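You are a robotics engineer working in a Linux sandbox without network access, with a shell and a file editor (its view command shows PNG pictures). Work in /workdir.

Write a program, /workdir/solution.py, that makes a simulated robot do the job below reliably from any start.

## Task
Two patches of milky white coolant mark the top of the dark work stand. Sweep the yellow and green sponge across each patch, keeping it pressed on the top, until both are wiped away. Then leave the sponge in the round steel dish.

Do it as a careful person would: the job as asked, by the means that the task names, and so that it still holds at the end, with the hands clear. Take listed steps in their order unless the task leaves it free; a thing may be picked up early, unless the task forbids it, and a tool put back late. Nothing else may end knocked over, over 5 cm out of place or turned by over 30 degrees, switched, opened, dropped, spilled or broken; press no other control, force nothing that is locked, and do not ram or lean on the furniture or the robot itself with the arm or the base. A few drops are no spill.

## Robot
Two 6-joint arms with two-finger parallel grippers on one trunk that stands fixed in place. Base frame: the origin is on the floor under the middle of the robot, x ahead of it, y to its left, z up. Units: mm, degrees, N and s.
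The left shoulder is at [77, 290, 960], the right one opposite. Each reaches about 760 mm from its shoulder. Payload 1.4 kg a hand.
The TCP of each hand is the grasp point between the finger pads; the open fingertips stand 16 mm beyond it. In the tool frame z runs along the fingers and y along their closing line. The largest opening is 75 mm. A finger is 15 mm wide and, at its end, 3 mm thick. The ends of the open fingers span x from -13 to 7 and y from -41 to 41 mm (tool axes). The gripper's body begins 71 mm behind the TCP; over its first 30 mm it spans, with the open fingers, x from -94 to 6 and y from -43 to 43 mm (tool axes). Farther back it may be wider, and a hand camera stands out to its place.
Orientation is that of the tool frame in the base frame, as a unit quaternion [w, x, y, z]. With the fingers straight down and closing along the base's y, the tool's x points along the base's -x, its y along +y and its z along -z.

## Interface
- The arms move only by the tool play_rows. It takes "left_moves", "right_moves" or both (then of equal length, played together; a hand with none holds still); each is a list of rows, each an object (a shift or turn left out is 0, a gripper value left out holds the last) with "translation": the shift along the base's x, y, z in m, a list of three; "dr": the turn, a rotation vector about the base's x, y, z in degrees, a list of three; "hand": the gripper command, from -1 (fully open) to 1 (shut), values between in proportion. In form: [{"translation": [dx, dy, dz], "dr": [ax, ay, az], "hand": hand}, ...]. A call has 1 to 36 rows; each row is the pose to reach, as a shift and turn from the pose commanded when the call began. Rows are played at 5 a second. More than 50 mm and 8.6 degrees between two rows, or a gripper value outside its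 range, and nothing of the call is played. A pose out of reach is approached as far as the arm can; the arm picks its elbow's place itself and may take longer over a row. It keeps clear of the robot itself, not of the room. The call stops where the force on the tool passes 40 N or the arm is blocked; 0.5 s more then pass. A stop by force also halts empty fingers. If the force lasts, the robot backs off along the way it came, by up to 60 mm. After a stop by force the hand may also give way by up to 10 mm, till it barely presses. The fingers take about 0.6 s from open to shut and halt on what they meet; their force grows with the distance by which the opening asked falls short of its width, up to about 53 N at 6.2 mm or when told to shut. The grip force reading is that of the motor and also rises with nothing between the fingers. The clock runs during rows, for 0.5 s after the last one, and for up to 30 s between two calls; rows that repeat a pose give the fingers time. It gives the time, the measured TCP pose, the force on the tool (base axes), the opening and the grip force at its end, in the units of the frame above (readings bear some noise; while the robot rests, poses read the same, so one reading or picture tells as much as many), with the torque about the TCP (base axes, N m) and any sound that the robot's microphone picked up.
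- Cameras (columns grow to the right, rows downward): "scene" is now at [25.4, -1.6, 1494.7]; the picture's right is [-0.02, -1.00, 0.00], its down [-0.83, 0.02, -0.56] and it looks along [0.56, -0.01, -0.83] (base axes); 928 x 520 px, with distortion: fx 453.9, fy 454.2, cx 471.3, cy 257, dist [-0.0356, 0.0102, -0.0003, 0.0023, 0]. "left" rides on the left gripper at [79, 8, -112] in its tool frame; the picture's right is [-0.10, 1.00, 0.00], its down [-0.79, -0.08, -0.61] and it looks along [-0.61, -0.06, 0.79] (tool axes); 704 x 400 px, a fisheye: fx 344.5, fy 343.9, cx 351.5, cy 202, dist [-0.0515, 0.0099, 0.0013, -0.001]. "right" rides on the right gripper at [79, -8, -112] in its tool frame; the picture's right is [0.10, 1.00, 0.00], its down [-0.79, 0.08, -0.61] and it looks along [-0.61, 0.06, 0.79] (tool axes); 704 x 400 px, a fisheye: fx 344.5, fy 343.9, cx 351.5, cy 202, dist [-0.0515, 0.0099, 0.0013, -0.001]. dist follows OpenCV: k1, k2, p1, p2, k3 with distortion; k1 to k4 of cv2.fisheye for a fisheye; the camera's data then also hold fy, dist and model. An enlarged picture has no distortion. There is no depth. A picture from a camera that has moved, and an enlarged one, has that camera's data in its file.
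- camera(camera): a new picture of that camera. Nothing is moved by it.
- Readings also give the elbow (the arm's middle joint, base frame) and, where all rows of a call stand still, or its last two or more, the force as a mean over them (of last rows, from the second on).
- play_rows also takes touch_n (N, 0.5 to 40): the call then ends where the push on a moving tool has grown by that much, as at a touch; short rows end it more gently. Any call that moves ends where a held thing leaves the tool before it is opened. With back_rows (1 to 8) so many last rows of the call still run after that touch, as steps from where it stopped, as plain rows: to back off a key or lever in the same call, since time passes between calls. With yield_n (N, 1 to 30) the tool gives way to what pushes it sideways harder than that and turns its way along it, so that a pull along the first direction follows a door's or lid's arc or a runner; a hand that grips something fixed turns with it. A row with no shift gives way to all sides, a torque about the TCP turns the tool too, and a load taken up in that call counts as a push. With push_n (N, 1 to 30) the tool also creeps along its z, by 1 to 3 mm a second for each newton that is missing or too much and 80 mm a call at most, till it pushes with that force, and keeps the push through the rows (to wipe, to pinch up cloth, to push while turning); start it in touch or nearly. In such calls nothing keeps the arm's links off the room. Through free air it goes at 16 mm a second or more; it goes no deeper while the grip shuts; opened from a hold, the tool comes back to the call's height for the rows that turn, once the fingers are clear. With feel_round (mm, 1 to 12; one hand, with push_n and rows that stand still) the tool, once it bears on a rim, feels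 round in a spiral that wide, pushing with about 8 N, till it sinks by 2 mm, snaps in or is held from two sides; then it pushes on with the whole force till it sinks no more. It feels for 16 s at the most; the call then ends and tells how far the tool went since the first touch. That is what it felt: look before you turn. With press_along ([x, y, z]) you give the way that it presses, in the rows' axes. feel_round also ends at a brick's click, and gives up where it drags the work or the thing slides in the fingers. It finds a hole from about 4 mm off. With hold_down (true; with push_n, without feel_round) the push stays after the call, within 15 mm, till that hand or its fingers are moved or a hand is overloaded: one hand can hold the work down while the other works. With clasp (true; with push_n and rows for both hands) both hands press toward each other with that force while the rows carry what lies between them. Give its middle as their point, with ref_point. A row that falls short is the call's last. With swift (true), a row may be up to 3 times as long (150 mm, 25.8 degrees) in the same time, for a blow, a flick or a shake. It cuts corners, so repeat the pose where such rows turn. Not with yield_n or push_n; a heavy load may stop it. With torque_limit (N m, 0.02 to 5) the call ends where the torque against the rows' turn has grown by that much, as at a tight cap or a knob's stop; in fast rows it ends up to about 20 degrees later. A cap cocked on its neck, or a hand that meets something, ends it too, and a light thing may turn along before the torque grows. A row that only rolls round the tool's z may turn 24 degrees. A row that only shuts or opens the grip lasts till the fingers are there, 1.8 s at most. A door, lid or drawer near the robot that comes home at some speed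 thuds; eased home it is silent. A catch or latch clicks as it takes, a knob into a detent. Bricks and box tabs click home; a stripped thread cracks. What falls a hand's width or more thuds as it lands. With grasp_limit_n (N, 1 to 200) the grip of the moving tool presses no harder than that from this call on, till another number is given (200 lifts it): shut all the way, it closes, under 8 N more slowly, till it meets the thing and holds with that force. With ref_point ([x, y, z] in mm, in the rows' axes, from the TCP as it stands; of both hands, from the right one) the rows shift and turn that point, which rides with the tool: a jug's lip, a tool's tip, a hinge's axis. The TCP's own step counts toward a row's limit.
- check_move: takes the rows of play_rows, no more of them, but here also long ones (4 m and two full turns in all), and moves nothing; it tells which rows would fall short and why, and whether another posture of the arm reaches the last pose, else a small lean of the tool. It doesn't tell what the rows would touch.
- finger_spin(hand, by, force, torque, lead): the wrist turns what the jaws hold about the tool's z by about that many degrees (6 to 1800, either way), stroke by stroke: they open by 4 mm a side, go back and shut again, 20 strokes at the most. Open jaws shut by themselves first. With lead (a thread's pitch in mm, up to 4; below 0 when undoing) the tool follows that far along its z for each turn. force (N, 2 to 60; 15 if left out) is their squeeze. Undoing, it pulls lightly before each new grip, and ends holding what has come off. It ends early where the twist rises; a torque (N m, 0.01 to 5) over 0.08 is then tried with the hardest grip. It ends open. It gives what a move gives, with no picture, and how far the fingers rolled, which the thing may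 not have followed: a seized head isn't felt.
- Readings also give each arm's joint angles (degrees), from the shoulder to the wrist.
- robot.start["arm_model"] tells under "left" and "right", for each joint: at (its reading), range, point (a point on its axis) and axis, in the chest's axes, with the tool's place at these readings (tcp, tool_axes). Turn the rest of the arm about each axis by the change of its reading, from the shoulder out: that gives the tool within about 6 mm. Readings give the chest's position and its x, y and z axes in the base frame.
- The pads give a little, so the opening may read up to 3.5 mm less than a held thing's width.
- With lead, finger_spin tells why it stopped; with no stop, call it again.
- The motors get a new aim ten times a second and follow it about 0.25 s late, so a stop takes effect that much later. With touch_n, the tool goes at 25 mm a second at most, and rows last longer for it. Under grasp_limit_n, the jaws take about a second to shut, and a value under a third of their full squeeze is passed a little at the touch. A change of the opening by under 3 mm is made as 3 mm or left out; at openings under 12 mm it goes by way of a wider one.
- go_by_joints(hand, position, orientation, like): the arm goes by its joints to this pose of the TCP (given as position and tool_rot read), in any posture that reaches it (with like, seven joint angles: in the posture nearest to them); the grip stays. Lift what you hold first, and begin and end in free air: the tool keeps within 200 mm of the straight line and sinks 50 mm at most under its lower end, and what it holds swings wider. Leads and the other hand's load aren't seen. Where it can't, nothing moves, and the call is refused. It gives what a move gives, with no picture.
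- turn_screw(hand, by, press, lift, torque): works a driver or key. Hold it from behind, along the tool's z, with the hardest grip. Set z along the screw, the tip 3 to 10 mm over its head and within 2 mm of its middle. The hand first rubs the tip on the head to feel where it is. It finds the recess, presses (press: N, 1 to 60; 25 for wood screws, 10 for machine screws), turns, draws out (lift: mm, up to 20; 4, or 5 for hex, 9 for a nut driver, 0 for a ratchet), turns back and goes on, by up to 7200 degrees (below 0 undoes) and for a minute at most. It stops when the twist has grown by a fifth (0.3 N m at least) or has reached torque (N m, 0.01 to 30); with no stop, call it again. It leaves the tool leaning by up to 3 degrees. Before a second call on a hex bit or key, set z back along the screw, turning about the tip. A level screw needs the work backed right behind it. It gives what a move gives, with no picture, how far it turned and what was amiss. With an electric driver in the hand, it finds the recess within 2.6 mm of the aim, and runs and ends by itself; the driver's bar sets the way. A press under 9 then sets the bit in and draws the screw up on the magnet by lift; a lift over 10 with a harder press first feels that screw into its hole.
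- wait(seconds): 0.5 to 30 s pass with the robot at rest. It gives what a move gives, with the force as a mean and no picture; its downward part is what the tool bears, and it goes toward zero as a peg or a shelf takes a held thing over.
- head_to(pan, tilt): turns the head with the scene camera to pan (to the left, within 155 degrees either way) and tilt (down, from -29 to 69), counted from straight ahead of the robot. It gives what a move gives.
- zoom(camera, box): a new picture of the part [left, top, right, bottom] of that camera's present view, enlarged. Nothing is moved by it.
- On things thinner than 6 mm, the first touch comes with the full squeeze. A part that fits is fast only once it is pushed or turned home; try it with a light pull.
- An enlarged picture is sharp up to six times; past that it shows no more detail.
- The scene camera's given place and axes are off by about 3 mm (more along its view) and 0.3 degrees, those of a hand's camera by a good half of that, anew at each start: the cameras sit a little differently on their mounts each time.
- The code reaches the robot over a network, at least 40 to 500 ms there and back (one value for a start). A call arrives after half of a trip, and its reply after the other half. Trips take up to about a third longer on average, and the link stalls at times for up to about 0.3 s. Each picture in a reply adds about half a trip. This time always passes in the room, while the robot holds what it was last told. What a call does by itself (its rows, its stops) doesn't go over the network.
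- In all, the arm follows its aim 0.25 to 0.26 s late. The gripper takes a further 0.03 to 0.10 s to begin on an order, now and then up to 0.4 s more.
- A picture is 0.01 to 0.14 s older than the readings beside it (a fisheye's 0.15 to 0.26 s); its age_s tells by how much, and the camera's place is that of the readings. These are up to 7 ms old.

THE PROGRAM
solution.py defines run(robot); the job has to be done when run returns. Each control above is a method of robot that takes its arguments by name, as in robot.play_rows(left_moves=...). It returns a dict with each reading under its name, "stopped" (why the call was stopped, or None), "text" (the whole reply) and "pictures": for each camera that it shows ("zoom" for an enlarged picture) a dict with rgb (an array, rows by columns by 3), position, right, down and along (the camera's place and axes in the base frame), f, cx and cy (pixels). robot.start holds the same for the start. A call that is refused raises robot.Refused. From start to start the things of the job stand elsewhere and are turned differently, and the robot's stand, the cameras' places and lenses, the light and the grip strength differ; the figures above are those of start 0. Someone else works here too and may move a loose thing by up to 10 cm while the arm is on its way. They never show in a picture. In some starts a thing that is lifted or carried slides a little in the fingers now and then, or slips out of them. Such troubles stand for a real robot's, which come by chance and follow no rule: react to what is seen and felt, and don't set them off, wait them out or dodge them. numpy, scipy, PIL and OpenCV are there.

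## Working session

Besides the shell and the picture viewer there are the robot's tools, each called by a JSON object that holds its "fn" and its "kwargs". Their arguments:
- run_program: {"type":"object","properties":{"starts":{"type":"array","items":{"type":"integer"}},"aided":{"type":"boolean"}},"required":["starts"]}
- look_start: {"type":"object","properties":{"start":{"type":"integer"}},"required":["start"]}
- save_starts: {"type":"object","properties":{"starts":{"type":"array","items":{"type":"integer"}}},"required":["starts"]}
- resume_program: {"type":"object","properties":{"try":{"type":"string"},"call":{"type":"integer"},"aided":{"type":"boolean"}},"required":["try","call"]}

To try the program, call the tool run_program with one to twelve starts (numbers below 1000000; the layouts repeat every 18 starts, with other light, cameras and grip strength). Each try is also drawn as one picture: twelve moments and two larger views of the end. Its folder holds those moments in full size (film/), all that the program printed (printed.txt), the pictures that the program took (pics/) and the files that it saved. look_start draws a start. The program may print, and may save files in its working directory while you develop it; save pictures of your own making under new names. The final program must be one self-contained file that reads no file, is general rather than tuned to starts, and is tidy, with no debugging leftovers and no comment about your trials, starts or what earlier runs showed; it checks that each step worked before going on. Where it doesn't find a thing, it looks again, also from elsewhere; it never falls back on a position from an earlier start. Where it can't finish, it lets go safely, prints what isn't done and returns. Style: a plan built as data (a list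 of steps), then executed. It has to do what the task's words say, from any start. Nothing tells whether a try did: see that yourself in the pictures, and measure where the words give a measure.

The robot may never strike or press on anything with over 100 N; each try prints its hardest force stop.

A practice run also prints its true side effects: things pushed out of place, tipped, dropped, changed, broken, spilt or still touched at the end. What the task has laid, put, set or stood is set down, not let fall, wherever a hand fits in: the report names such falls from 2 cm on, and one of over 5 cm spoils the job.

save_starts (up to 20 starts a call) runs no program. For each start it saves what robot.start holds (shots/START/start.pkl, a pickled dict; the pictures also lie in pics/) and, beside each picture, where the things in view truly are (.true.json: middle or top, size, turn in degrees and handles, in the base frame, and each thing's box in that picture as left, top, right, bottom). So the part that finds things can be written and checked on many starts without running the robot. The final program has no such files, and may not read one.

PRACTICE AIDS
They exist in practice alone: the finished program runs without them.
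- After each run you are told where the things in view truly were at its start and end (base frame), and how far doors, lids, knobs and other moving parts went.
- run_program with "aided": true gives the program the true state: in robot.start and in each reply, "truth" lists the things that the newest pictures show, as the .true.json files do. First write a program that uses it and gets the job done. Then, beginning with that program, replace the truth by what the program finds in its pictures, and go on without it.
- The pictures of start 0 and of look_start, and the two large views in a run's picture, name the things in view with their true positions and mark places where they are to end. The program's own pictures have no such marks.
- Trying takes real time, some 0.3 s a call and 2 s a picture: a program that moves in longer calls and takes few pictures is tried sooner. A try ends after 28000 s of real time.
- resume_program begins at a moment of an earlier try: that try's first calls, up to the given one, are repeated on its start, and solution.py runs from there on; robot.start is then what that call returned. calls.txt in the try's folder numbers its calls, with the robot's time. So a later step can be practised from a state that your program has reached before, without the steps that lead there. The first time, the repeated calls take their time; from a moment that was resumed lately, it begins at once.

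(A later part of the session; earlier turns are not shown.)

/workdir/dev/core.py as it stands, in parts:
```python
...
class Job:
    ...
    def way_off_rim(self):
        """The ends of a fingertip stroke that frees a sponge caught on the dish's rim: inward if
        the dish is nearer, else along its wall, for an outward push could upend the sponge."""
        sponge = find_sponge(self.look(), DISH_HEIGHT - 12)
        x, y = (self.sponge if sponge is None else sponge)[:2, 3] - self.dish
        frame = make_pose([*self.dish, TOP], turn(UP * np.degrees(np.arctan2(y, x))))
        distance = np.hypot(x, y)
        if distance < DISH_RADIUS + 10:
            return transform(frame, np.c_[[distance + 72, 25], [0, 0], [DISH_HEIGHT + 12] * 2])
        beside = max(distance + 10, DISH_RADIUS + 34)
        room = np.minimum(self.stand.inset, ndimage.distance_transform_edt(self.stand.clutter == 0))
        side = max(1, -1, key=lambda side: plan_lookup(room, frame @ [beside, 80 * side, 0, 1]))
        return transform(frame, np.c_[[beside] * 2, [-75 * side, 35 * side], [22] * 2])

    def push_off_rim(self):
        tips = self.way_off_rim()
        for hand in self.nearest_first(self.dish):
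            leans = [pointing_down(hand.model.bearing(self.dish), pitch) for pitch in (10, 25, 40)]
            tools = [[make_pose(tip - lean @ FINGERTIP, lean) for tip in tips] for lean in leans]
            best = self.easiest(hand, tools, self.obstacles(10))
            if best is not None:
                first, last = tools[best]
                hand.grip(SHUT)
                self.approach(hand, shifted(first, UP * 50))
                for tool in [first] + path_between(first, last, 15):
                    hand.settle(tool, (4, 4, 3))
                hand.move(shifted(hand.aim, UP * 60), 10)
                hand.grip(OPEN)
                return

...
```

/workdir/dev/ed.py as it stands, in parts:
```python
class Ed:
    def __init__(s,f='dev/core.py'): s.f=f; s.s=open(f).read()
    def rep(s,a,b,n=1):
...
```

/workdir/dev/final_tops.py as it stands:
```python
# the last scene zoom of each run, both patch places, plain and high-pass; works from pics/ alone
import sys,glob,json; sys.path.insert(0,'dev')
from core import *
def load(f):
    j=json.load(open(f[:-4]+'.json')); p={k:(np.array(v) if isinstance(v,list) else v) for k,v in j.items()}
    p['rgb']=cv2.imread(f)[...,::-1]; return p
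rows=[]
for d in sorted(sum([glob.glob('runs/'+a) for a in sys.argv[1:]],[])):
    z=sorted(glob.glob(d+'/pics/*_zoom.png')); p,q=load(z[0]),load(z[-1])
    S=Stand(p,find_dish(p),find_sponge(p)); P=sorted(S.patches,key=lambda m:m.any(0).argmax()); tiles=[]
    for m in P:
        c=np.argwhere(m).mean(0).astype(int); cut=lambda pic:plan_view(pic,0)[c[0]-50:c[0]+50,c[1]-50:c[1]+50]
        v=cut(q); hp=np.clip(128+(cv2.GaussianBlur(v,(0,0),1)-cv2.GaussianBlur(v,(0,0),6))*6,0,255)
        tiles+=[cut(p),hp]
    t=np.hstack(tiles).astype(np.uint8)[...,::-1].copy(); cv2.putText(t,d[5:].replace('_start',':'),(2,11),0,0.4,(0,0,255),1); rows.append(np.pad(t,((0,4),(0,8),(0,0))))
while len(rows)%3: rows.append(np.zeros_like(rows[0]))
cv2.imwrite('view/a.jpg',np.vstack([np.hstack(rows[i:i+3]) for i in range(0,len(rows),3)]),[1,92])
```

View /workdir/view/b.jpg

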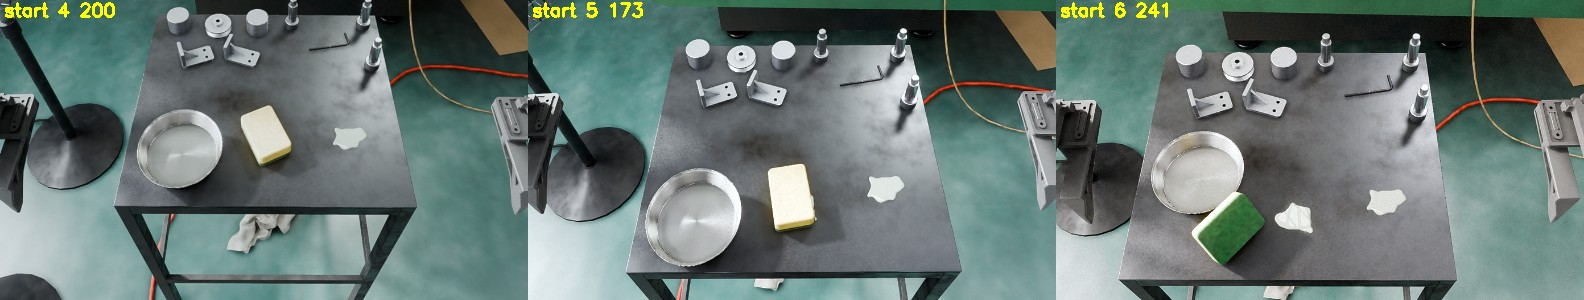

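View /workdir/runs/033_start6/film.png

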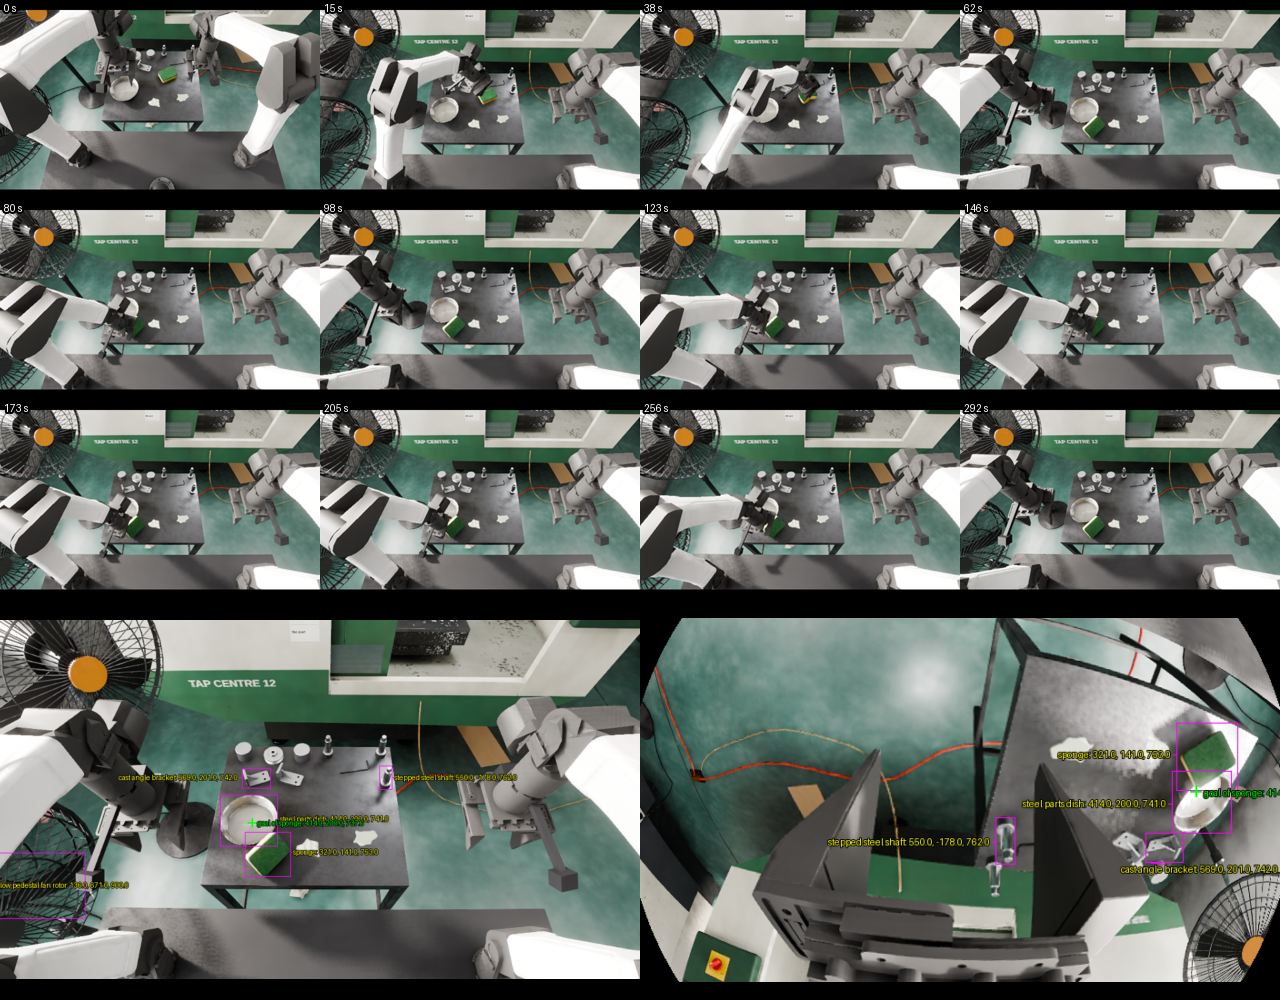

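```bash
cd /workdir && python3 - <<'EOF'
s=open('dev/core.py').read()
a='''    def push_off_rim(self):
        tips = self.way_off_rim()
'''
assert s.count(a)==1
s=s.replace(a,'''    def push_off_rim(self):
        """Pushes a sponge that is caught on the dish's rim until it slides down flat."""
        tips = self.way_off_rim()
''')
a='''        """The ends of a fingertip stroke that frees a sponge caught on the dish's rim: inward if
        the dish is nearer, else along its wall, for an outward push could upend the sponge."""
'''
assert s.count(a)==1
s=s.replace(a,'''        """The ends of a fingertip stroke against a sponge on the dish's rim: inward if it is mostly
        over the dish, else along the dish's wall, for an outward push could upend it."""
''')
open('dev/core.py','w').write(s)
EOF
awk 'length>100' dev/core.py; cp dev/core.py solution.py; python3 -m py_compile solution.py; wc -l solution.py; sed -n '/^    def lift(self/,/^    def sweeps_over/p;/^    def meeting_place/,$p' solution.py
```

```text
1212 solution.py
    def lift(self, height):
        """Raises the held sponge until its underside is so high over the top."""
        hand = self.hold.hand
        rise = TOP + height + SPONGE_HEIGHT / 2 - self.held_pose()[2, 3]
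        if rise > 4:
            hand.relax()
            hand.settle(shifted(hand.pose, UP * rise), (20, 20, 6), tries=2)

    def carry(self, place, least_height=25):
        """Carries the sponge to above a place, no higher than the things on the way demand."""
        hand, heights = self.hold.hand, self.obstacles(15)
        here, place = (lying_at(pose[:2, 3], heading(pose)) for pose in (self.held_pose(), place))
        for height in range(least_height, TALLEST + 30, 10):
            way = np.array(path_between(shifted(here, UP * (height - 8)),
                                        shifted(place, UP * (height - 8)), 15))
            if (self.clear(way[2:], SPONGE_SOLE, heights).all()
                    and self.clear(way[2:] @ self.hold.grasp, GRIPPER, heights).all()):
                break
        self.lift(height)
        goal = self.tool_for(shifted(place, UP * height))
        hand.move(shifted(goal, UP * (hand.aim[2, 3] - hand.pose[2, 3])), 20)
        self.check_hold()

    def touch_down(self, place, press=RESTING):
        """Lowers the sponge onto a place; returns the force reading in free air."""
        hand, goal = self.hold.hand, self.tool_for(place)
        if self.off_middle(place) < DISH_RADIUS:
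            hand.settle(shifted(goal, UP * (DISH_HEIGHT - DISH_FLOOR + 10)), (3, 3, 5))
        hand.settle(shifted(goal, UP * 11), (4, 4, 3))
        return hand.lower(goal[2, 3], press)

    def still_suits(self, place):
        """Whether the dish has stayed since a place was chosen. For a place in the dish its rim
        has to be seen; if it is not, the sponge is taken well away from there."""
        inside = self.off_middle(place) < DISH_RADIUS
        shift = self.dish_shift()
        if shift is None and inside:
            self.carry(max(self.free_places(), key=self.off_middle), int(DISH_HEIGHT) + 18)
            raise Trouble("the dish is not seen under the sponge")
        return shift is None or shift <= UNMOVED

    def alight(self, choose, press=RESTING):
        """Brings the sponge down at the first of the poses that `choose` gives, choosing anew if
        the dish is moved meanwhile. Returns the poses and the force reading in free air."""
        self.dish_shift()
        for _ in range(4):
            poses = choose()
            place = poses.reshape(-1, 4, 4)[0]
            self.carry(place)
            if self.still_suits(place):
                unloaded = self.touch_down(place, press)
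                if self.still_suits(place):
                    return poses, unloaded
        raise Trouble("the dish does not stay in its place")

    @staticmethod
    def let_go(hand, grasp):
        """Opens the jaws and raises them straight off the sponge, centred so as not to rub it.
        A pinch then tells if it clings between them; if so, it is put back and freed anew."""
        for _ in range(4):
            hand.grip(OPEN)
            low = hand.pose
            axes = turn(UP * heading(low))
            sponge = fit_sponge(hand.picture(), low @ np.linalg.inv(grasp), 20)
            if sponge is not None:
                low = shifted(low, axes[:, 1] * np.clip((sponge - low)[:3, 3] @ axes[:, 1], -7, 7))
            hand.creep(shifted(low, UP * 27), axes)
            hand.move(shifted(hand.aim, UP * 20), 10)
            hand.grip(PINCH)
            if not hand.squeezing:
                hand.grip(OPEN)
                return
            hand.settle(low, (4, 4, 3))
        raise Trouble("the sponge clings between the open jaws")

    def release(self):
        hold, self.hold = self.hold, None
        self.let_go(hold.hand, hold.grasp)

    def sweeps_over(self, points):
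    def meeting_place(self, taker):
        """The midst of the places where the sponge can be set down for the other hand to take."""
        found = self.best_grasp(taker, self.free_places())
        good = [] if found is None else [place for place in found[1] if abs(heading(place)) < 91]
        if not good:
            raise Trouble("there is no place that both hands reach")
        spots = np.array([(*place[:2, 3], heading(place)) for place in good])
        return good[int(np.linalg.norm(spots - spots.mean(0), axis=1).argmin())]

    def nearest_first(self, target):
        return sorted(self.hands, key=lambda hand: np.linalg.norm(hand.model.base - target))

    def fetch(self, target):
        """Gets the sponge into a hand that can work with it at a point; the other hand helps."""
        near, far = self.nearest_first(target)
        for _ in range(6):
            if self.hold and (self.hold.hand is near or self.reaches(target)):
                return
            if self.hold:
                self.alight(lambda: self.meeting_place(near))
                self.release()
            self.survey()
            if not any(self.pick_up(hand) or self.draw_nearer(hand) for hand in (near, far)):
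                break
        raise Trouble("the sponge lies out of reach")

    def place_in_dish(self):
        """The pose in the dish's middle that is reached with the least turn of the sponge."""
        here = heading(self.held_pose())
        places = [lying_at(self.dish, yaw, DISH_FLOOR)
                  for yaw in sorted(range(-90, 91, 10), key=lambda yaw: abs(yaw - here))]
        tools = [[self.tool_for(shifted(place, UP * up)) for up in (0, 55)] for place in places]
        best = self.easiest(self.hold.hand, tools, self.obstacles(12))
        if best is None:
            raise Trouble("the dish cannot be reached with this grasp")
        return places[best]

    def off_dish(self):
        """How far from the dish's middle a new survey finds the sponge."""
        self.survey()
        return self.off_middle(self.sponge)

    def way_off_rim(self):
        """The ends of a fingertip stroke against a sponge on the dish's rim: inward if it is mostly
        over the dish, else along the dish's wall, for an outward push could upend it."""
        sponge = find_sponge(self.look(), DISH_HEIGHT - 12)
        x, y = (self.sponge if sponge is None else sponge)[:2, 3] - self.dish
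        frame = make_pose([*self.dish, TOP], turn(UP * np.degrees(np.arctan2(y, x))))
        distance = np.hypot(x, y)
        if distance < DISH_RADIUS + 10:
            return transform(frame, np.c_[[distance + 72, 25], [0, 0], [DISH_HEIGHT + 12] * 2])
        beside = max(distance + 10, DISH_RADIUS + 34)
        room = np.minimum(self.stand.inset, ndimage.distance_transform_edt(self.stand.clutter == 0))
        side = max(1, -1, key=lambda side: plan_lookup(room, frame @ [beside, 80 * side, 0, 1]))
        return transform(frame, np.c_[[beside] * 2, [-75 * side, 35 * side], [22] * 2])

    def push_off_rim(self):
        """Pushes a sponge that is caught on the dish's rim until it slides down flat."""
        tips = self.way_off_rim()
        for hand in self.nearest_first(self.dish):
            leans = [pointing_down(hand.model.bearing(self.dish), pitch) for pitch in (10, 25, 40)]
            tools = [[make_pose(tip - lean @ FINGERTIP, lean) for tip in tips] for lean in leans]
            best = self.easiest(hand, tools, self.obstacles(10))
            if best is not None:
                first, last = tools[best]
                hand.grip(SHUT)
                self.approach(hand, shifted(first, UP * 50))
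                for tool in [first] + path_between(first, last, 15):
                    hand.settle(tool, (4, 4, 3))
                hand.move(shifted(hand.aim, UP * 60), 10)
                hand.grip(OPEN)
                return

    def recover(self):
        """Sets a held sponge down on a free place, opens the jaws and clears the hands."""
        if self.hold and self.hold.hand.holds():
            self.alight(self.nearest_free_place)
            self.release()
        self.hold = None
        for hand in self.hands:
            if hand.pose[2, 3] < TOP + 55:
                self.let_go(hand, GRASPS[0])
            elif hand.reading("finger_gap") < 70:
                hand.grip(OPEN)
            hand.park()

    # The steps of the plan. Each first sees to what it needs, so it can be begun again.

    def find_things(self):
        self.survey()
        self.unwiped = {number: plan_points(grown(patch, 3))
                        for number, patch in enumerate(self.patches)}

    def wipe_patch(self, number):
        self.fetch(self.unwiped[number].mean(0))
        self.wipe(self.unwiped[number])
        del self.unwiped[number]

    def wipe_remains(self):
        # Held higher, the sponge casts a softer shadow, whose border cannot pass for coolant.
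        for height in (25, 50, 75):
            for number in list(self.unwiped):
                self.wipe_patch(number)
            if not (self.hold and self.show_patches(height)):
                self.recover()
            self.note_remains()
            if not self.unwiped:
                return
        raise Trouble("coolant is still seen on the top")

    def put_sponge_in_dish(self):
        if not self.hold and WELL_INSIDE < self.off_dish() < DISH_RADIUS + 70:
            self.push_off_rim()
        if self.hold or self.off_dish() > DISH_RADIUS:
            self.fetch(self.dish)
            self.alight(self.place_in_dish)
            self.release()
        if self.off_dish() > WELL_INSIDE:
            raise Trouble("the sponge does not lie in the dish")


Step = namedtuple("Step", "aim action arguments attempts")

PLAN = [
    Step("find the patches, the sponge and the dish", Job.find_things, (), 2),
    Step("wipe the right patch", Job.wipe_patch, (0,), 8),
    Step("wipe the left patch", Job.wipe_patch, (1,), 8),
    Step("make sure that no coolant is left", Job.wipe_remains, (), 4),
    Step("leave the sponge in the dish", Job.put_sponge_in_dish, (), 8),
]
RECOVERY = Step("let go and clear the hands", Job.recover, (), 3)


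def attempt(job, step):
    """Runs a step's action once and tells whether it worked."""
    try:
        step.action(job, *step.arguments)
    except Trouble as trouble:
        print(f"Trying to {step.aim}: {trouble}.")
        return False
    return True


def carry_out(job, step):
    """Tries a step until it works, clearing the hands after each failure; False if it does not."""
    for _ in range(step.attempts):
        if attempt(job, step):
            return True
        if step is not RECOVERY:
            carry_out(job, RECOVERY)
    return False


def run(robot):
    job = Job(robot)
    for index, step in enumerate(PLAN):
        if not carry_out(job, step):
            print("Not done: " + "; ".join(left.aim for left in PLAN[index:]) + ".")
            return
    print("Done: both patches are wiped away and the sponge lies in the dish.")
```

{"fn": "run_program", "kwargs": {"starts": [86,87,88,89,90,91,92,93,94,95,96,97]}}

```text
start 86: the program ran to its end; ended at 333 s after 223 calls; force stops 0; side effects: none; picture: runs/034_start86/film.png
truly, at the start (base frame, mm): sponge middle [563.0, -67.0, 736.0]; steel parts dish middle [378.0, 192.0, 741.0], turned 79.0 degrees; stepped steel shaft middle [600.0, -228.0, 762.0], turned 120.0 degrees; hex key middle [665.0, -140.0, 722.0], turned -80.0 degrees; stepped steel shaft middle [715.0, -225.0, 762.0], turned -90.0 degrees; cast angle bracket middle [619.0, 151.0, 742.0], turned -69.0 degrees; cast angle bracket middle [621.0, 51.0, 742.0], turned -108.0 degrees
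truly, at the end (base frame, mm): sponge middle [383.0, 186.0, 750.0]; steel parts dish middle [378.0, 192.0, 741.0], turned 79.0 degrees; low pedestal fan rotor middle [186.0, 621.0, 900.0], turned to 0.0 degrees (shut 0.0, open 360.0); stepped steel shaft middle [600.0, -228.0, 762.0], turned 120.0 degrees
truly, parts that move: low pedestal fan rotor turns from 0 (shut) to 360 (open) degrees: 0 at the start, 0 to 0 on the way, 0 at the end
Done: both patches are wiped away and the sponge lies in the dish.

start 87: the program ran to its end; ended at 268 s after 199 calls; force stops 0; side effects: none; picture: runs/034_start87/film.png
truly, at the start (base frame, mm): sponge middle [532.0, -87.0, 736.0]; steel parts dish middle [362.0, 161.0, 741.0], turned -109.0 degrees; cast angle bracket middle [569.0, 151.0, 742.0], turned -69.0 degrees; cast angle bracket middle [571.0, 51.0, 742.0], turned -108.0 degrees; stepped steel shaft middle [550.0, -228.0, 762.0], turned 120.0 degrees; round aluminium billet middle [660.0, 200.0, 740.0], turned 30.0 degrees; turned pulley middle [655.0, 110.0, 733.0], turned 0.0 degrees; hex key middle [615.0, -140.0, 722.0], turned -80.0 degrees; round aluminium billet middle [655.0, 20.0, 740.0], turned -30.0 degrees; dark work stand middle [475.0, 0.0, 360.0], turned -90.0 degrees; stepped steel shaft middle [665.0, -225.0, 762.0], turned -90.0 degrees; stepped steel shaft middle [665.0, -60.0, 762.0], turned -60.0 degrees
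truly, at the end (base frame, mm): sponge middle [366.0, 153.0, 750.0]; steel parts dish middle [362.0, 161.0, 741.0], turned -109.0 degrees; low pedestal fan rotor middle [136.0, 621.0, 900.0], turned to 0.0 degrees (shut 0.0, open 360.0); stepped steel shaft middle [550.0, -228.0, 762.0], turned 120.0 degrees; cast angle bracket middle [569.0, 151.0, 742.0], turned -69.0 degrees
truly, parts that move: low pedestal fan rotor turns from 0 (shut) to 360 (open) degrees: 0 at the start, 0 to 0 on the way, 0 at the end
Done: both patches are wiped away and the sponge lies in the dish.

start 88: the program ran to its end; ended at 315 s after 195 calls; force stops 0; side effects: none; picture: runs/034_start88/film.png
truly, at the start (base frame, mm): sponge middle [566.0, -104.0, 736.0]; steel parts dish middle [400.0, 102.0, 741.0], turned 170.0 degrees; stepped steel shaft middle [600.0, -278.0, 762.0], turned 120.0 degrees; cast angle bracket middle [619.0, 101.0, 742.0], turned -69.0 degrees; cast angle bracket middle [621.0, 1.0, 742.0], turned -108.0 degrees; hex key middle [665.0, -190.0, 722.0], turned -80.0 degrees; dark work stand middle [525.0, -50.0, 360.0], turned -90.0 degrees; turned pulley middle [705.0, 60.0, 733.0], turned 0.0 degrees; stepped steel shaft middle [715.0, -275.0, 762.0], turned -90.0 degrees; round aluminium billet middle [705.0, -30.0, 740.0], turned -30.0 degrees; round aluminium billet middle [710.0, 150.0, 740.0], turned 30.0 degrees; stepped steel shaft middle [715.0, -110.0, 762.0], turned -60.0 degrees
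truly, at the end (base frame, mm): sponge middle [400.0, 93.0, 750.0]; steel parts dish middle [400.0, 102.0, 741.0], turned 170.0 degrees; low pedestal fan rotor middle [186.0, 571.0, 900.0], turned to 0.0 degrees (shut 0.0, open 360.0); stepped steel shaft middle [600.0, -278.0, 762.0], turned 120.0 degrees
truly, parts that move: low pedestal fan rotor turns from 0 (shut) to 360 (open) degrees: 0 at the start, 0 to 0 on the way, 0 at the end
Done: both patches are wiped away and the sponge lies in the dish.

start 89: the program ran to its end; ended at 185 s after 126 calls; force stops 0; side effects: none; picture: runs/034_start89/film.png
truly, at the start (base frame, mm): sponge middle [472.0, -42.0, 736.0]; steel parts dish middle [368.0, 124.0, 741.0], turned 173.0 degrees; stepped steel shaft middle [550.0, -278.0, 762.0], turned 120.0 degrees; cast angle bracket middle [569.0, 101.0, 742.0], turned -69.0 degrees; cast angle bracket middle [571.0, 1.0, 742.0], turned -108.0 degrees; hex key middle [615.0, -190.0, 722.0], turned -80.0 degrees; turned pulley middle [655.0, 60.0, 733.0], turned 0.0 degrees; dark work stand middle [475.0, -50.0, 360.0], turned -90.0 degrees; round aluminium billet middle [655.0, -30.0, 740.0], turned -30.0 degrees; stepped steel shaft middle [665.0, -275.0, 762.0], turned -90.0 degrees; round aluminium billet middle [660.0, 150.0, 740.0], turned 30.0 degrees; stepped steel shaft middle [665.0, -110.0, 762.0], turned -60.0 degrees
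truly, at the end (base frame, mm): sponge middle [372.0, 122.0, 750.0]; steel parts dish middle [368.0, 124.0, 741.0], turned 173.0 degrees; low pedestal fan rotor middle [136.0, 571.0, 900.0], turned to 0.0 degrees (shut 0.0, open 360.0); stepped steel shaft middle [550.0, -278.0, 762.0], turned 120.0 degrees
truly, parts that move: low pedestal fan rotor turns from 0 (shut) to 360 (open) degrees: 0 at the start, 0 to 0 on the way, 0 at the end
Done: both patches are wiped away and the sponge lies in the dish.

start 90: the program ran to its end; ended at 393 s after 223 calls; force stops 0; side effects: none; picture: runs/034_start90/film.png
truly, at the start (base frame, mm): sponge middle [568.0, -64.0, 736.0]; steel parts dish middle [442.0, 139.0, 741.0], turned -174.0 degrees; stepped steel shaft middle [650.0, -228.0, 762.0], turned 120.0 degrees; cast angle bracket middle [669.0, 151.0, 742.0], turned -69.0 degrees; hex key middle [715.0, -140.0, 722.0], turned -80.0 degrees; cast angle bracket middle [671.0, 51.0, 742.0], turned -108.0 degrees; dark work stand middle [575.0, 0.0, 360.0], turned -90.0 degrees; stepped steel shaft middle [765.0, -60.0, 762.0], turned -60.0 degrees; round aluminium billet middle [755.0, 20.0, 740.0], turned -30.0 degrees
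truly, at the end (base frame, mm): sponge middle [537.0, 178.0, 750.0]; steel parts dish middle [531.0, 177.0, 741.0], turned -174.0 degrees; low pedestal fan rotor middle [236.0, 621.0, 900.0], turned to 0.0 degrees (shut 0.0, open 360.0)
truly, parts that move: low pedestal fan rotor turns from 0 (shut) to 360 (open) degrees: 0 at the start, 0 to 0 on the way, 0 at the end
Done: both patches are wiped away and the sponge lies in the dish.

start 91: the program ran to its end; ended at 264 s after 201 calls; force stops 0; side effects: none; picture: runs/034_start91/film.png
truly, at the start (base frame, mm): sponge middle [573.0, -130.0, 736.0]; steel parts dish middle [468.0, 204.0, 741.0], turned 5.0 degrees
truly, at the end (base frame, mm): sponge middle [474.0, 200.0, 750.0]; steel parts dish middle [468.0, 204.0, 741.0], turned 5.0 degrees; low pedestal fan rotor middle [186.0, 621.0, 900.0], turned to 0.0 degrees (shut 0.0, open 360.0); stepped steel shaft middle [600.0, -228.0, 762.0], turned 120.0 degrees
truly, parts that move: low pedestal fan rotor turns from 0 (shut) to 360 (open) degrees: 0 at the start, 0 to 0 on the way, 0 at the end
Done: both patches are wiped away and the sponge lies in the dish.

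start 92: the program ran to its end; ended at 311 s after 190 calls; force stops 0; side effects: none; picture: runs/034_start92/film.png
truly, at the start (base frame, mm): sponge middle [511.0, -129.0, 736.0]; steel parts dish middle [428.0, 165.0, 741.0], turned -109.0 degrees; stepped steel shaft middle [550.0, -228.0, 762.0], turned 120.0 degrees; cast angle bracket middle [569.0, 151.0, 742.0], turned -69.0 degrees; hex key middle [615.0, -140.0, 722.0], turned -80.0 degrees; cast angle bracket middle [571.0, 51.0, 742.0], turned -108.0 degrees; stepped steel shaft middle [665.0, -225.0, 762.0], turned -90.0 degrees; round aluminium billet middle [660.0, 200.0, 740.0], turned 30.0 degrees; turned pulley middle [655.0, 110.0, 733.0], turned 0.0 degrees; stepped steel shaft middle [665.0, -60.0, 762.0], turned -60.0 degrees; round aluminium billet middle [655.0, 20.0, 740.0], turned -30.0 degrees; dark work stand middle [475.0, 0.0, 360.0], turned -90.0 degrees
truly, at the end (base frame, mm): sponge middle [431.0, 162.0, 750.0]; steel parts dish middle [428.0, 165.0, 741.0], turned -109.0 degrees; low pedestal fan rotor middle [136.0, 621.0, 900.0], turned to 0.0 degrees (shut 0.0, open 360.0); stepped steel shaft middle [550.0, -228.0, 762.0], turned 120.0 degrees; cast angle bracket middle [569.0, 151.0, 742.0], turned -69.0 degrees
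truly, parts that move: low pedestal fan rotor turns from 0 (shut) to 360 (open) degrees: 0 at the start, 0 to 0 on the way, 0 at the end
Done: both patches are wiped away and the sponge lies in the dish.

start 93: the program ran to its end; ended at 354 s after 221 calls; force stops 0; side effects: none; picture: runs/034_start93/film.png
truly, at the start (base frame, mm): sponge middle [542.0, -72.0, 736.0]; steel parts dish middle [464.0, 178.0, 741.0], turned -124.0 degrees; stepped steel shaft middle [600.0, -228.0, 762.0], turned 120.0 degrees; hex key middle [665.0, -140.0, 722.0], turned -80.0 degrees; cast angle bracket middle [621.0, 51.0, 742.0], turned -108.0 degrees; stepped steel shaft middle [715.0, -225.0, 762.0], turned -90.0 degrees; stepped steel shaft middle [715.0, -60.0, 762.0], turned -60.0 degrees; dark work stand middle [525.0, 0.0, 360.0], turned -90.0 degrees; round aluminium billet middle [705.0, 20.0, 740.0], turned -30.0 degrees; cast angle bracket middle [619.0, 151.0, 742.0], turned -69.0 degrees
truly, at the end (base frame, mm): sponge middle [464.0, 169.0, 750.0]; steel parts dish middle [464.0, 178.0, 741.0], turned -124.0 degrees; low pedestal fan rotor middle [186.0, 621.0, 900.0], turned to 0.0 degrees (shut 0.0, open 360.0); stepped steel shaft middle [600.0, -228.0, 762.0], turned 120.0 degrees
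truly, parts that move: low pedestal fan rotor turns from 0 (shut) to 360 (open) degrees: 0 at the start, 0 to 0 on the way, 0 at the end
Done: both patches are wiped away and the sponge lies in the dish.

start 94: the program ran to its end; ended at 344 s after 216 calls; force stops 0; side effects: none; picture: runs/034_start94/film.png
truly, at the start (base frame, mm): sponge middle [618.0, -48.0, 736.0]; steel parts dish middle [438.0, 152.0, 741.0], turned -11.0 degrees; cast angle bracket middle [669.0, 151.0, 742.0], turned -69.0 degrees; cast angle bracket middle [671.0, 51.0, 742.0], turned -108.0 degrees; stepped steel shaft middle [650.0, -228.0, 762.0], turned 120.0 degrees
truly, at the end (base frame, mm): sponge middle [443.0, 144.0, 750.0]; steel parts dish middle [438.0, 152.0, 741.0], turned -11.0 degrees; low pedestal fan rotor middle [236.0, 621.0, 900.0], turned to 0.0 degrees (shut 0.0, open 360.0)
truly, parts that move: low pedestal fan rotor turns from 0 (shut) to 360 (open) degrees: 0 at the start, 0 to 0 on the way, 0 at the end
Done: both patches are wiped away and the sponge lies in the dish.

start 95: the program ran to its end; ended at 256 s after 134 calls; force stops 0; side effects: none; picture: runs/034_start95/film.png
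truly, at the start (base frame, mm): sponge middle [475.0, -3.0, 736.0]; steel parts dish middle [322.0, 158.0, 741.0], turned 67.0 degrees; cast angle bracket middle [569.0, 151.0, 742.0], turned -69.0 degrees; cast angle bracket middle [571.0, 51.0, 742.0], turned -108.0 degrees; stepped steel shaft middle [550.0, -228.0, 762.0], turned 120.0 degrees; round aluminium billet middle [660.0, 200.0, 740.0], turned 30.0 degrees; turned pulley middle [655.0, 110.0, 733.0], turned 0.0 degrees; hex key middle [615.0, -140.0, 722.0], turned -80.0 degrees; round aluminium billet middle [655.0, 20.0, 740.0], turned -30.0 degrees; dark work stand middle [475.0, 0.0, 360.0], turned -90.0 degrees; stepped steel shaft middle [665.0, -60.0, 762.0], turned -60.0 degrees; stepped steel shaft middle [665.0, -225.0, 762.0], turned -90.0 degrees
truly, at the end (base frame, mm): sponge middle [324.0, 154.0, 750.0]; steel parts dish middle [322.0, 158.0, 741.0], turned 67.0 degrees; low pedestal fan rotor middle [136.0, 621.0, 900.0], turned to 0.0 degrees (shut 0.0, open 360.0); stepped steel shaft middle [550.0, -228.0, 762.0], turned 120.0 degrees; cast angle bracket middle [569.0, 151.0, 742.0], turned -69.0 degrees
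truly, parts that move: low pedestal fan rotor turns from 0 (shut) to 360 (open) degrees: 0 at the start, 0 to 0 on the way, 0 at the end
Done: both patches are wiped away and the sponge lies in the dish.

start 96: the program ran to its end; ended at 261 s after 210 calls; force stops 0; side effects: none; picture: runs/034_start96/film.png
truly, at the start (base frame, mm): sponge middle [515.0, -31.0, 736.0]; steel parts dish middle [414.0, 200.0, 741.0], turned -166.0 degrees; stepped steel shaft middle [550.0, -178.0, 762.0], turned 120.0 degrees; hex key middle [615.0, -90.0, 722.0], turned -80.0 degrees; stepped steel shaft middle [665.0, -175.0, 762.0], turned -90.0 degrees; stepped steel shaft middle [665.0, -10.0, 762.0], turned -60.0 degrees; cast angle bracket middle [569.0, 201.0, 742.0], turned -69.0 degrees; cast angle bracket middle [571.0, 101.0, 742.0], turned -108.0 degrees; dark work stand middle [475.0, 50.0, 360.0], turned -90.0 degrees; round aluminium billet middle [655.0, 70.0, 740.0], turned -30.0 degrees; turned pulley middle [655.0, 160.0, 733.0], turned 0.0 degrees
truly, at the end (base frame, mm): sponge middle [417.0, 195.0, 750.0]; steel parts dish middle [414.0, 200.0, 741.0], turned -166.0 degrees; stepped steel shaft middle [550.0, -178.0, 762.0], turned 120.0 degrees; low pedestal fan rotor middle [136.0, 671.0, 900.0], turned to 0.0 degrees (shut 0.0, open 360.0); cast angle bracket middle [569.0, 201.0, 742.0], turned -69.0 degrees
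truly, parts that move: low pedestal fan rotor turns from 0 (shut) to 360 (open) degrees: 0 at the start, 0 to 0 on the way, 0 at the end
Done: both patches are wiped away and the sponge lies in the dish.

start 97: the program ran to its end; ended at 320 s after 248 calls; force stops 0; side effects: none; picture: runs/034_start97/film.png
truly, at the start (base frame, mm): sponge middle [558.0, -28.0, 736.0]; steel parts dish middle [426.0, 194.0, 741.0], turned 176.0 degrees; stepped steel shaft middle [600.0, -178.0, 762.0], turned 120.0 degrees; cast angle bracket middle [619.0, 201.0, 742.0], turned -69.0 degrees; cast angle bracket middle [621.0, 101.0, 742.0], turned -108.0 degrees; hex key middle [665.0, -90.0, 722.0], turned -80.0 degrees; stepped steel shaft middle [715.0, -175.0, 762.0], turned -90.0 degrees; dark work stand middle [525.0, 50.0, 360.0], turned -90.0 degrees; turned pulley middle [705.0, 160.0, 733.0], turned 0.0 degrees; round aluminium billet middle [710.0, 250.0, 740.0], turned 30.0 degrees; stepped steel shaft middle [715.0, -10.0, 762.0], turned -60.0 degrees; round aluminium billet middle [705.0, 70.0, 740.0], turned -30.0 degrees
truly, at the end (base frame, mm): sponge middle [431.0, 186.0, 750.0]; steel parts dish middle [426.0, 194.0, 741.0], turned 176.0 degrees; low pedestal fan rotor middle [186.0, 671.0, 900.0], turned to 0.0 degrees (shut 0.0, open 360.0)
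truly, parts that move: low pedestal fan rotor turns from 0 (shut) to 360 (open) degrees: 0 at the start, 0 to 0 on the way, 0 at the end
Done: both patches are wiped away and the sponge lies in the dish.
```

```bash
cd /workdir && cmp solution.py dev/core.py && cmp solution.py runs/034_start86/solution.py && echo same && python3 dev/final_tops.py '034_*'
```

```text
same
```

View /workdir/view/a.jpg

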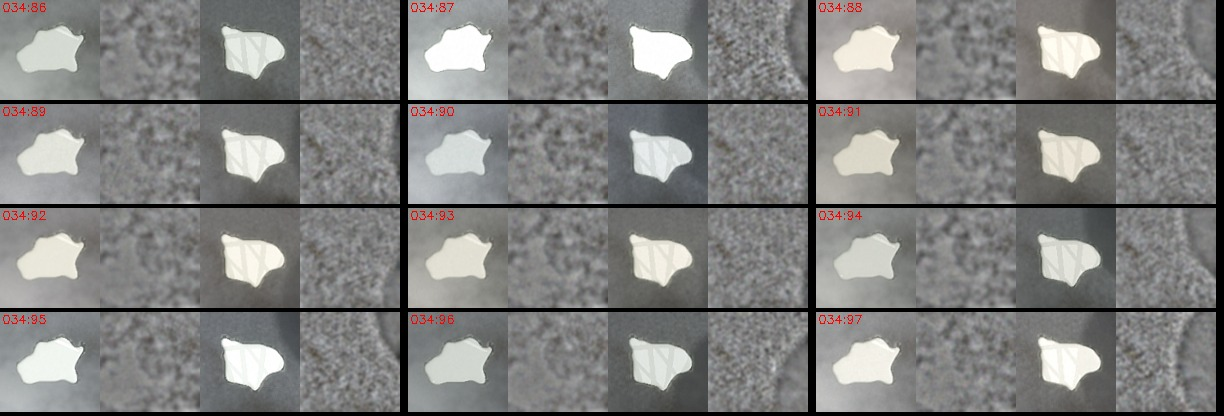

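{"fn": "run_program", "kwargs": {"starts": [98,99,100,101,102,103,120004,230011,340021,450006,560034,670003]}}

```text
start 98: the program ran to its end; ended at 322 s after 228 calls; force stops 0; side effects: none; picture: runs/035_start98/film.png
truly, at the start (base frame, mm): sponge middle [512.0, 11.0, 736.0]; steel parts dish middle [400.0, 232.0, 741.0], turned 38.0 degrees; cast angle bracket middle [619.0, 201.0, 742.0], turned -69.0 degrees; cast angle bracket middle [621.0, 101.0, 742.0], turned -108.0 degrees; stepped steel shaft middle [600.0, -178.0, 762.0], turned 120.0 degrees; round aluminium billet middle [710.0, 250.0, 740.0], turned 30.0 degrees; turned pulley middle [705.0, 160.0, 733.0], turned 0.0 degrees; hex key middle [665.0, -90.0, 722.0], turned -80.0 degrees; dark work stand middle [525.0, 50.0, 360.0], turned -90.0 degrees; round aluminium billet middle [705.0, 70.0, 740.0], turned -30.0 degrees
truly, at the end (base frame, mm): sponge middle [405.0, 227.0, 750.0]; steel parts dish middle [400.0, 232.0, 741.0], turned 38.0 degrees; low pedestal fan rotor middle [186.0, 671.0, 900.0], turned to 0.0 degrees (shut 0.0, open 360.0); stepped steel shaft middle [600.0, -178.0, 762.0], turned 120.0 degrees
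truly, parts that move: low pedestal fan rotor turns from 0 (shut) to 360 (open) degrees: 0 at the start, 0 to 0 on the way, 0 at the end
Done: both patches are wiped away and the sponge lies in the dish.

start 99: the program ran to its end; ended at 303 s after 230 calls; force stops 0; side effects: none; picture: runs/035_start99/film.png
truly, at the start (base frame, mm): sponge middle [643.0, -162.0, 736.0]; steel parts dish middle [538.0, 132.0, 741.0], turned -88.0 degrees; cast angle bracket middle [669.0, 101.0, 742.0], turned -69.0 degrees; cast angle bracket middle [671.0, 1.0, 742.0], turned -108.0 degrees; stepped steel shaft middle [650.0, -278.0, 762.0], turned 120.0 degrees; dark work stand middle [575.0, -50.0, 360.0], turned -90.0 degrees
truly, at the end (base frame, mm): sponge middle [543.0, 131.0, 750.0]; steel parts dish middle [538.0, 132.0, 741.0], turned -88.0 degrees; low pedestal fan rotor middle [236.0, 571.0, 900.0], turned to 0.0 degrees (shut 0.0, open 360.0)
truly, parts that move: low pedestal fan rotor turns from 0 (shut) to 360 (open) degrees: 0 at the start, 0 to 0 on the way, 0 at the end
Done: both patches are wiped away and the sponge lies in the dish.

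start 100: the program ran to its end; ended at 281 s after 214 calls; force stops 0; side effects: none; picture: runs/035_start100/film.png
truly, at the start (base frame, mm): sponge middle [618.0, -3.0, 736.0]; steel parts dish middle [469.0, 242.0, 741.0], turned -177.0 degrees
truly, at the end (base frame, mm): sponge middle [472.0, 236.0, 750.0]; steel parts dish middle [469.0, 242.0, 741.0], turned -177.0 degrees; low pedestal fan rotor middle [236.0, 671.0, 900.0], turned to 0.0 degrees (shut 0.0, open 360.0)
truly, parts that move: low pedestal fan rotor turns from 0 (shut) to 360 (open) degrees: 0 at the start, 0 to 0 on the way, 0 at the end
Done: both patches are wiped away and the sponge lies in the dish.

start 101: the program ran to its end; ended at 294 s after 229 calls; force stops 0; side effects: none; picture: runs/035_start101/film.png
truly, at the start (base frame, mm): sponge middle [619.0, -113.0, 736.0]; steel parts dish middle [442.0, 103.0, 741.0], turned -111.0 degrees; cast angle bracket middle [669.0, 101.0, 742.0], turned -69.0 degrees; stepped steel shaft middle [650.0, -278.0, 762.0], turned 120.0 degrees; cast angle bracket middle [671.0, 1.0, 742.0], turned -108.0 degrees; dark work stand middle [575.0, -50.0, 360.0], turned -90.0 degrees
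truly, at the end (base frame, mm): sponge middle [440.0, 94.0, 750.0]; steel parts dish middle [442.0, 103.0, 741.0], turned -111.0 degrees; low pedestal fan rotor middle [236.0, 571.0, 900.0], turned to 0.0 degrees (shut 0.0, open 360.0)
truly, parts that move: low pedestal fan rotor turns from 0 (shut) to 360 (open) degrees: 0 at the start, 0 to 0 on the way, 0 at the end
Done: both patches are wiped away and the sponge lies in the dish.

start 102: the program ran to its end; ended at 282 s after 216 calls; force stops 0; side effects: none; picture: runs/035_start102/film.png
truly, at the start (base frame, mm): sponge middle [627.0, -41.0, 736.0]; steel parts dish middle [453.0, 172.0, 741.0], turned 105.0 degrees; stepped steel shaft middle [650.0, -228.0, 762.0], turned 120.0 degrees; hex key middle [715.0, -140.0, 722.0], turned -80.0 degrees; cast angle bracket middle [669.0, 151.0, 742.0], turned -69.0 degrees; cast angle bracket middle [671.0, 51.0, 742.0], turned -108.0 degrees
truly, at the end (base frame, mm): sponge middle [460.0, 174.0, 750.0]; steel parts dish middle [453.0, 172.0, 741.0], turned 105.0 degrees; low pedestal fan rotor middle [236.0, 621.0, 900.0], turned to 0.0 degrees (shut 0.0, open 360.0)
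truly, parts that move: low pedestal fan rotor turns from 0 (shut) to 360 (open) degrees: 0 at the start, 0 to 0 on the way, 0 at the end
Done: both patches are wiped away and the sponge lies in the dish.

start 103: the program ran to its end; ended at 349 s after 218 calls; force stops 0; side effects: none; picture: runs/035_start103/film.png
truly, at the start (base frame, mm): sponge middle [567.0, -109.0, 736.0]; steel parts dish middle [464.0, 173.0, 741.0], turned 150.0 degrees; stepped steel shaft middle [600.0, -228.0, 762.0], turned 120.0 degrees; hex key middle [665.0, -140.0, 722.0], turned -80.0 degrees; stepped steel shaft middle [715.0, -225.0, 762.0], turned -90.0 degrees; stepped steel shaft middle [715.0, -60.0, 762.0], turned -60.0 degrees; cast angle bracket middle [621.0, 51.0, 742.0], turned -108.0 degrees; dark work stand middle [525.0, 0.0, 360.0], turned -90.0 degrees; round aluminium billet middle [705.0, 20.0, 740.0], turned -30.0 degrees; cast angle bracket middle [619.0, 151.0, 742.0], turned -69.0 degrees
truly, at the end (base frame, mm): sponge middle [464.0, 165.0, 750.0]; steel parts dish middle [464.0, 173.0, 741.0], turned 150.0 degrees; low pedestal fan rotor middle [186.0, 621.0, 900.0], turned to 0.0 degrees (shut 0.0, open 360.0); stepped steel shaft middle [600.0, -228.0, 762.0], turned 120.0 degrees
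truly, parts that move: low pedestal fan rotor turns from 0 (shut) to 360 (open) degrees: 0 at the start, 0 to 0 on the way, 0 at the end
Done: both patches are wiped away and the sponge lies in the dish.

start 120004: the program ran to its end; ended at 291 s after 190 calls; force stops 0; side effects: none; picture: runs/035_start120004/film.png
truly, at the start (base frame, mm): sponge middle [566.0, -104.0, 736.0]; steel parts dish middle [400.0, 102.0, 741.0], turned 170.0 degrees; cast angle bracket middle [619.0, 101.0, 742.0], turned -69.0 degrees; cast angle bracket middle [621.0, 1.0, 742.0], turned -108.0 degrees; round aluminium billet middle [710.0, 150.0, 740.0], turned 30.0 degrees; turned pulley middle [705.0, 60.0, 733.0], turned 0.0 degrees; stepped steel shaft middle [600.0, -278.0, 762.0], turned 120.0 degrees; dark work stand middle [525.0, -50.0, 360.0], turned -90.0 degrees; round aluminium billet middle [705.0, -30.0, 740.0], turned -30.0 degrees; stepped steel shaft middle [715.0, -110.0, 762.0], turned -60.0 degrees
truly, at the end (base frame, mm): sponge middle [405.0, 94.0, 750.0]; steel parts dish middle [400.0, 102.0, 741.0], turned 170.0 degrees; low pedestal fan rotor middle [186.0, 571.0, 900.0], turned to 0.0 degrees (shut 0.0, open 360.0); stepped steel shaft middle [600.0, -278.0, 762.0], turned 120.0 degrees
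truly, parts that move: low pedestal fan rotor turns from 0 (shut) to 360 (open) degrees: 0 at the start, 0 to 0 on the way, 0 at the end
Done: both patches are wiped away and the sponge lies in the dish.

start 230011: the program ran to its end; ended at 354 s after 214 calls; force stops 0; side effects: none; picture: runs/035_start230011/film.png
truly, at the start (base frame, mm): sponge middle [558.0, -28.0, 736.0]; steel parts dish middle [426.0, 194.0, 741.0], turned 176.0 degrees; stepped steel shaft middle [600.0, -178.0, 762.0], turned 120.0 degrees; cast angle bracket middle [619.0, 201.0, 742.0], turned -69.0 degrees; cast angle bracket middle [621.0, 101.0, 742.0], turned -108.0 degrees; hex key middle [665.0, -90.0, 722.0], turned -80.0 degrees; round aluminium billet middle [710.0, 250.0, 740.0], turned 30.0 degrees; turned pulley middle [705.0, 160.0, 733.0], turned 0.0 degrees
truly, at the end (base frame, mm): sponge middle [429.0, 185.0, 750.0]; steel parts dish middle [426.0, 194.0, 741.0], turned 176.0 degrees; low pedestal fan rotor middle [186.0, 671.0, 900.0], turned to 0.0 degrees (shut 0.0, open 360.0); stepped steel shaft middle [600.0, -178.0, 762.0], turned 120.0 degrees
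truly, parts that move: low pedestal fan rotor turns from 0 (shut) to 360 (open) degrees: 0 at the start, 0 to 0 on the way, 0 at the end
Done: both patches are wiped away and the sponge lies in the dish.

start 340021: the program ran to its end; ended at 304 s after 199 calls; force stops 0; side effects: none; picture: runs/035_start340021/film.png
truly, at the start (base frame, mm): sponge middle [573.0, -130.0, 736.0]; steel parts dish middle [468.0, 204.0, 741.0], turned 5.0 degrees; cast angle bracket middle [619.0, 151.0, 742.0], turned -69.0 degrees; cast angle bracket middle [621.0, 51.0, 742.0], turned -108.0 degrees; dark work stand middle [525.0, 0.0, 360.0], turned -90.0 degrees; turned pulley middle [705.0, 110.0, 733.0], turned 0.0 degrees; round aluminium billet middle [705.0, 20.0, 740.0], turned -30.0 degrees
truly, at the end (base frame, mm): sponge middle [475.0, 200.0, 750.0]; steel parts dish middle [468.0, 204.0, 741.0], turned 5.0 degrees; low pedestal fan rotor middle [186.0, 621.0, 900.0], turned to 0.0 degrees (shut 0.0, open 360.0); stepped steel shaft middle [600.0, -228.0, 762.0], turned 120.0 degrees
truly, parts that move: low pedestal fan rotor turns from 0 (shut) to 360 (open) degrees: 0 at the start, 0 to 0 on the way, 0 at the end
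Done: both patches are wiped away and the sponge lies in the dish.

start 450006: the program ran to its end; ended at 290 s after 211 calls; force stops 0; side effects: none; picture: runs/035_start450006/film.png
truly, at the start (base frame, mm): sponge middle [515.0, -31.0, 736.0]; steel parts dish middle [414.0, 200.0, 741.0], turned -166.0 degrees; stepped steel shaft middle [550.0, -178.0, 762.0], turned 120.0 degrees; cast angle bracket middle [569.0, 201.0, 742.0], turned -69.0 degrees; cast angle bracket middle [571.0, 101.0, 742.0], turned -108.0 degrees; hex key middle [615.0, -90.0, 722.0], turned -80.0 degrees; round aluminium billet middle [660.0, 250.0, 740.0], turned 30.0 degrees; turned pulley middle [655.0, 160.0, 733.0], turned 0.0 degrees; stepped steel shaft middle [665.0, -10.0, 762.0], turned -60.0 degrees; stepped steel shaft middle [665.0, -175.0, 762.0], turned -90.0 degrees; round aluminium billet middle [655.0, 70.0, 740.0], turned -30.0 degrees; dark work stand middle [475.0, 50.0, 360.0], turned -90.0 degrees
truly, at the end (base frame, mm): sponge middle [418.0, 193.0, 750.0]; steel parts dish middle [414.0, 200.0, 741.0], turned -166.0 degrees; stepped steel shaft middle [550.0, -178.0, 762.0], turned 120.0 degrees; low pedestal fan rotor middle [136.0, 671.0, 900.0], turned to 0.0 degrees (shut 0.0, open 360.0); cast angle bracket middle [569.0, 201.0, 742.0], turned -69.0 degrees
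truly, parts that move: low pedestal fan rotor turns from 0 (shut) to 360 (open) degrees: 0 at the start, 0 to 0 on the way, 0 at the end
Done: both patches are wiped away and the sponge lies in the dish.

start 560034: the program ran to its end; ended at 404 s after 257 calls; force stops 0; side effects: none; picture: runs/035_start560034/film.png
truly, at the start (base frame, mm): sponge middle [568.0, -64.0, 736.0]; steel parts dish middle [442.0, 139.0, 741.0], turned -174.0 degrees; stepped steel shaft middle [650.0, -228.0, 762.0], turned 120.0 degrees; cast angle bracket middle [669.0, 151.0, 742.0], turned -69.0 degrees; cast angle bracket middle [671.0, 51.0, 742.0], turned -108.0 degrees; hex key middle [715.0, -140.0, 722.0], turned -80.0 degrees; stepped steel shaft middle [765.0, -225.0, 762.0], turned -90.0 degrees; dark work stand middle [575.0, 0.0, 360.0], turned -90.0 degrees; turned pulley middle [755.0, 110.0, 733.0], turned 0.0 degrees; stepped steel shaft middle [765.0, -60.0, 762.0], turned -60.0 degrees; round aluminium billet middle [755.0, 20.0, 740.0], turned -30.0 degrees; round aluminium billet middle [760.0, 200.0, 740.0], turned 30.0 degrees
truly, at the end (base frame, mm): sponge middle [450.0, 136.0, 750.0]; steel parts dish middle [442.0, 139.0, 741.0], turned -174.0 degrees; low pedestal fan rotor middle [236.0, 621.0, 900.0], turned to 0.0 degrees (shut 0.0, open 360.0)
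truly, parts that move: low pedestal fan rotor turns from 0 (shut) to 360 (open) degrees: 0 at the start, 0 to 0 on the way, 0 at the end
Done: both patches are wiped away and the sponge lies in the dish.

start 670003: the program ran to its end; ended at 301 s after 232 calls; force stops 0; side effects: none; picture: runs/035_start670003/film.png
truly, at the start (base frame, mm): sponge middle [558.0, -28.0, 736.0]; steel parts dish middle [426.0, 194.0, 741.0], turned 176.0 degrees; stepped steel shaft middle [600.0, -178.0, 762.0], turned 120.0 degrees; cast angle bracket middle [619.0, 201.0, 742.0], turned -69.0 degrees; cast angle bracket middle [621.0, 101.0, 742.0], turned -108.0 degrees; hex key middle [665.0, -90.0, 722.0], turned -80.0 degrees; dark work stand middle [525.0, 50.0, 360.0], turned -90.0 degrees; stepped steel shaft middle [715.0, -175.0, 762.0], turned -90.0 degrees; stepped steel shaft middle [715.0, -10.0, 762.0], turned -60.0 degrees; turned pulley middle [705.0, 160.0, 733.0], turned 0.0 degrees; round aluminium billet middle [705.0, 70.0, 740.0], turned -30.0 degrees; round aluminium billet middle [710.0, 250.0, 740.0], turned 30.0 degrees
truly, at the end (base frame, mm): sponge middle [430.0, 186.0, 750.0]; steel parts dish middle [426.0, 194.0, 741.0], turned 176.0 degrees; low pedestal fan rotor middle [186.0, 671.0, 900.0], turned to 0.0 degrees (shut 0.0, open 360.0); stepped steel shaft middle [600.0, -178.0, 762.0], turned 120.0 degrees
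truly, parts that move: low pedestal fan rotor turns from 0 (shut) to 360 (open) degrees: 0 at the start, 0 to 0 on the way, 0 at the end
Done: both patches are wiped away and the sponge lies in the dish.
```

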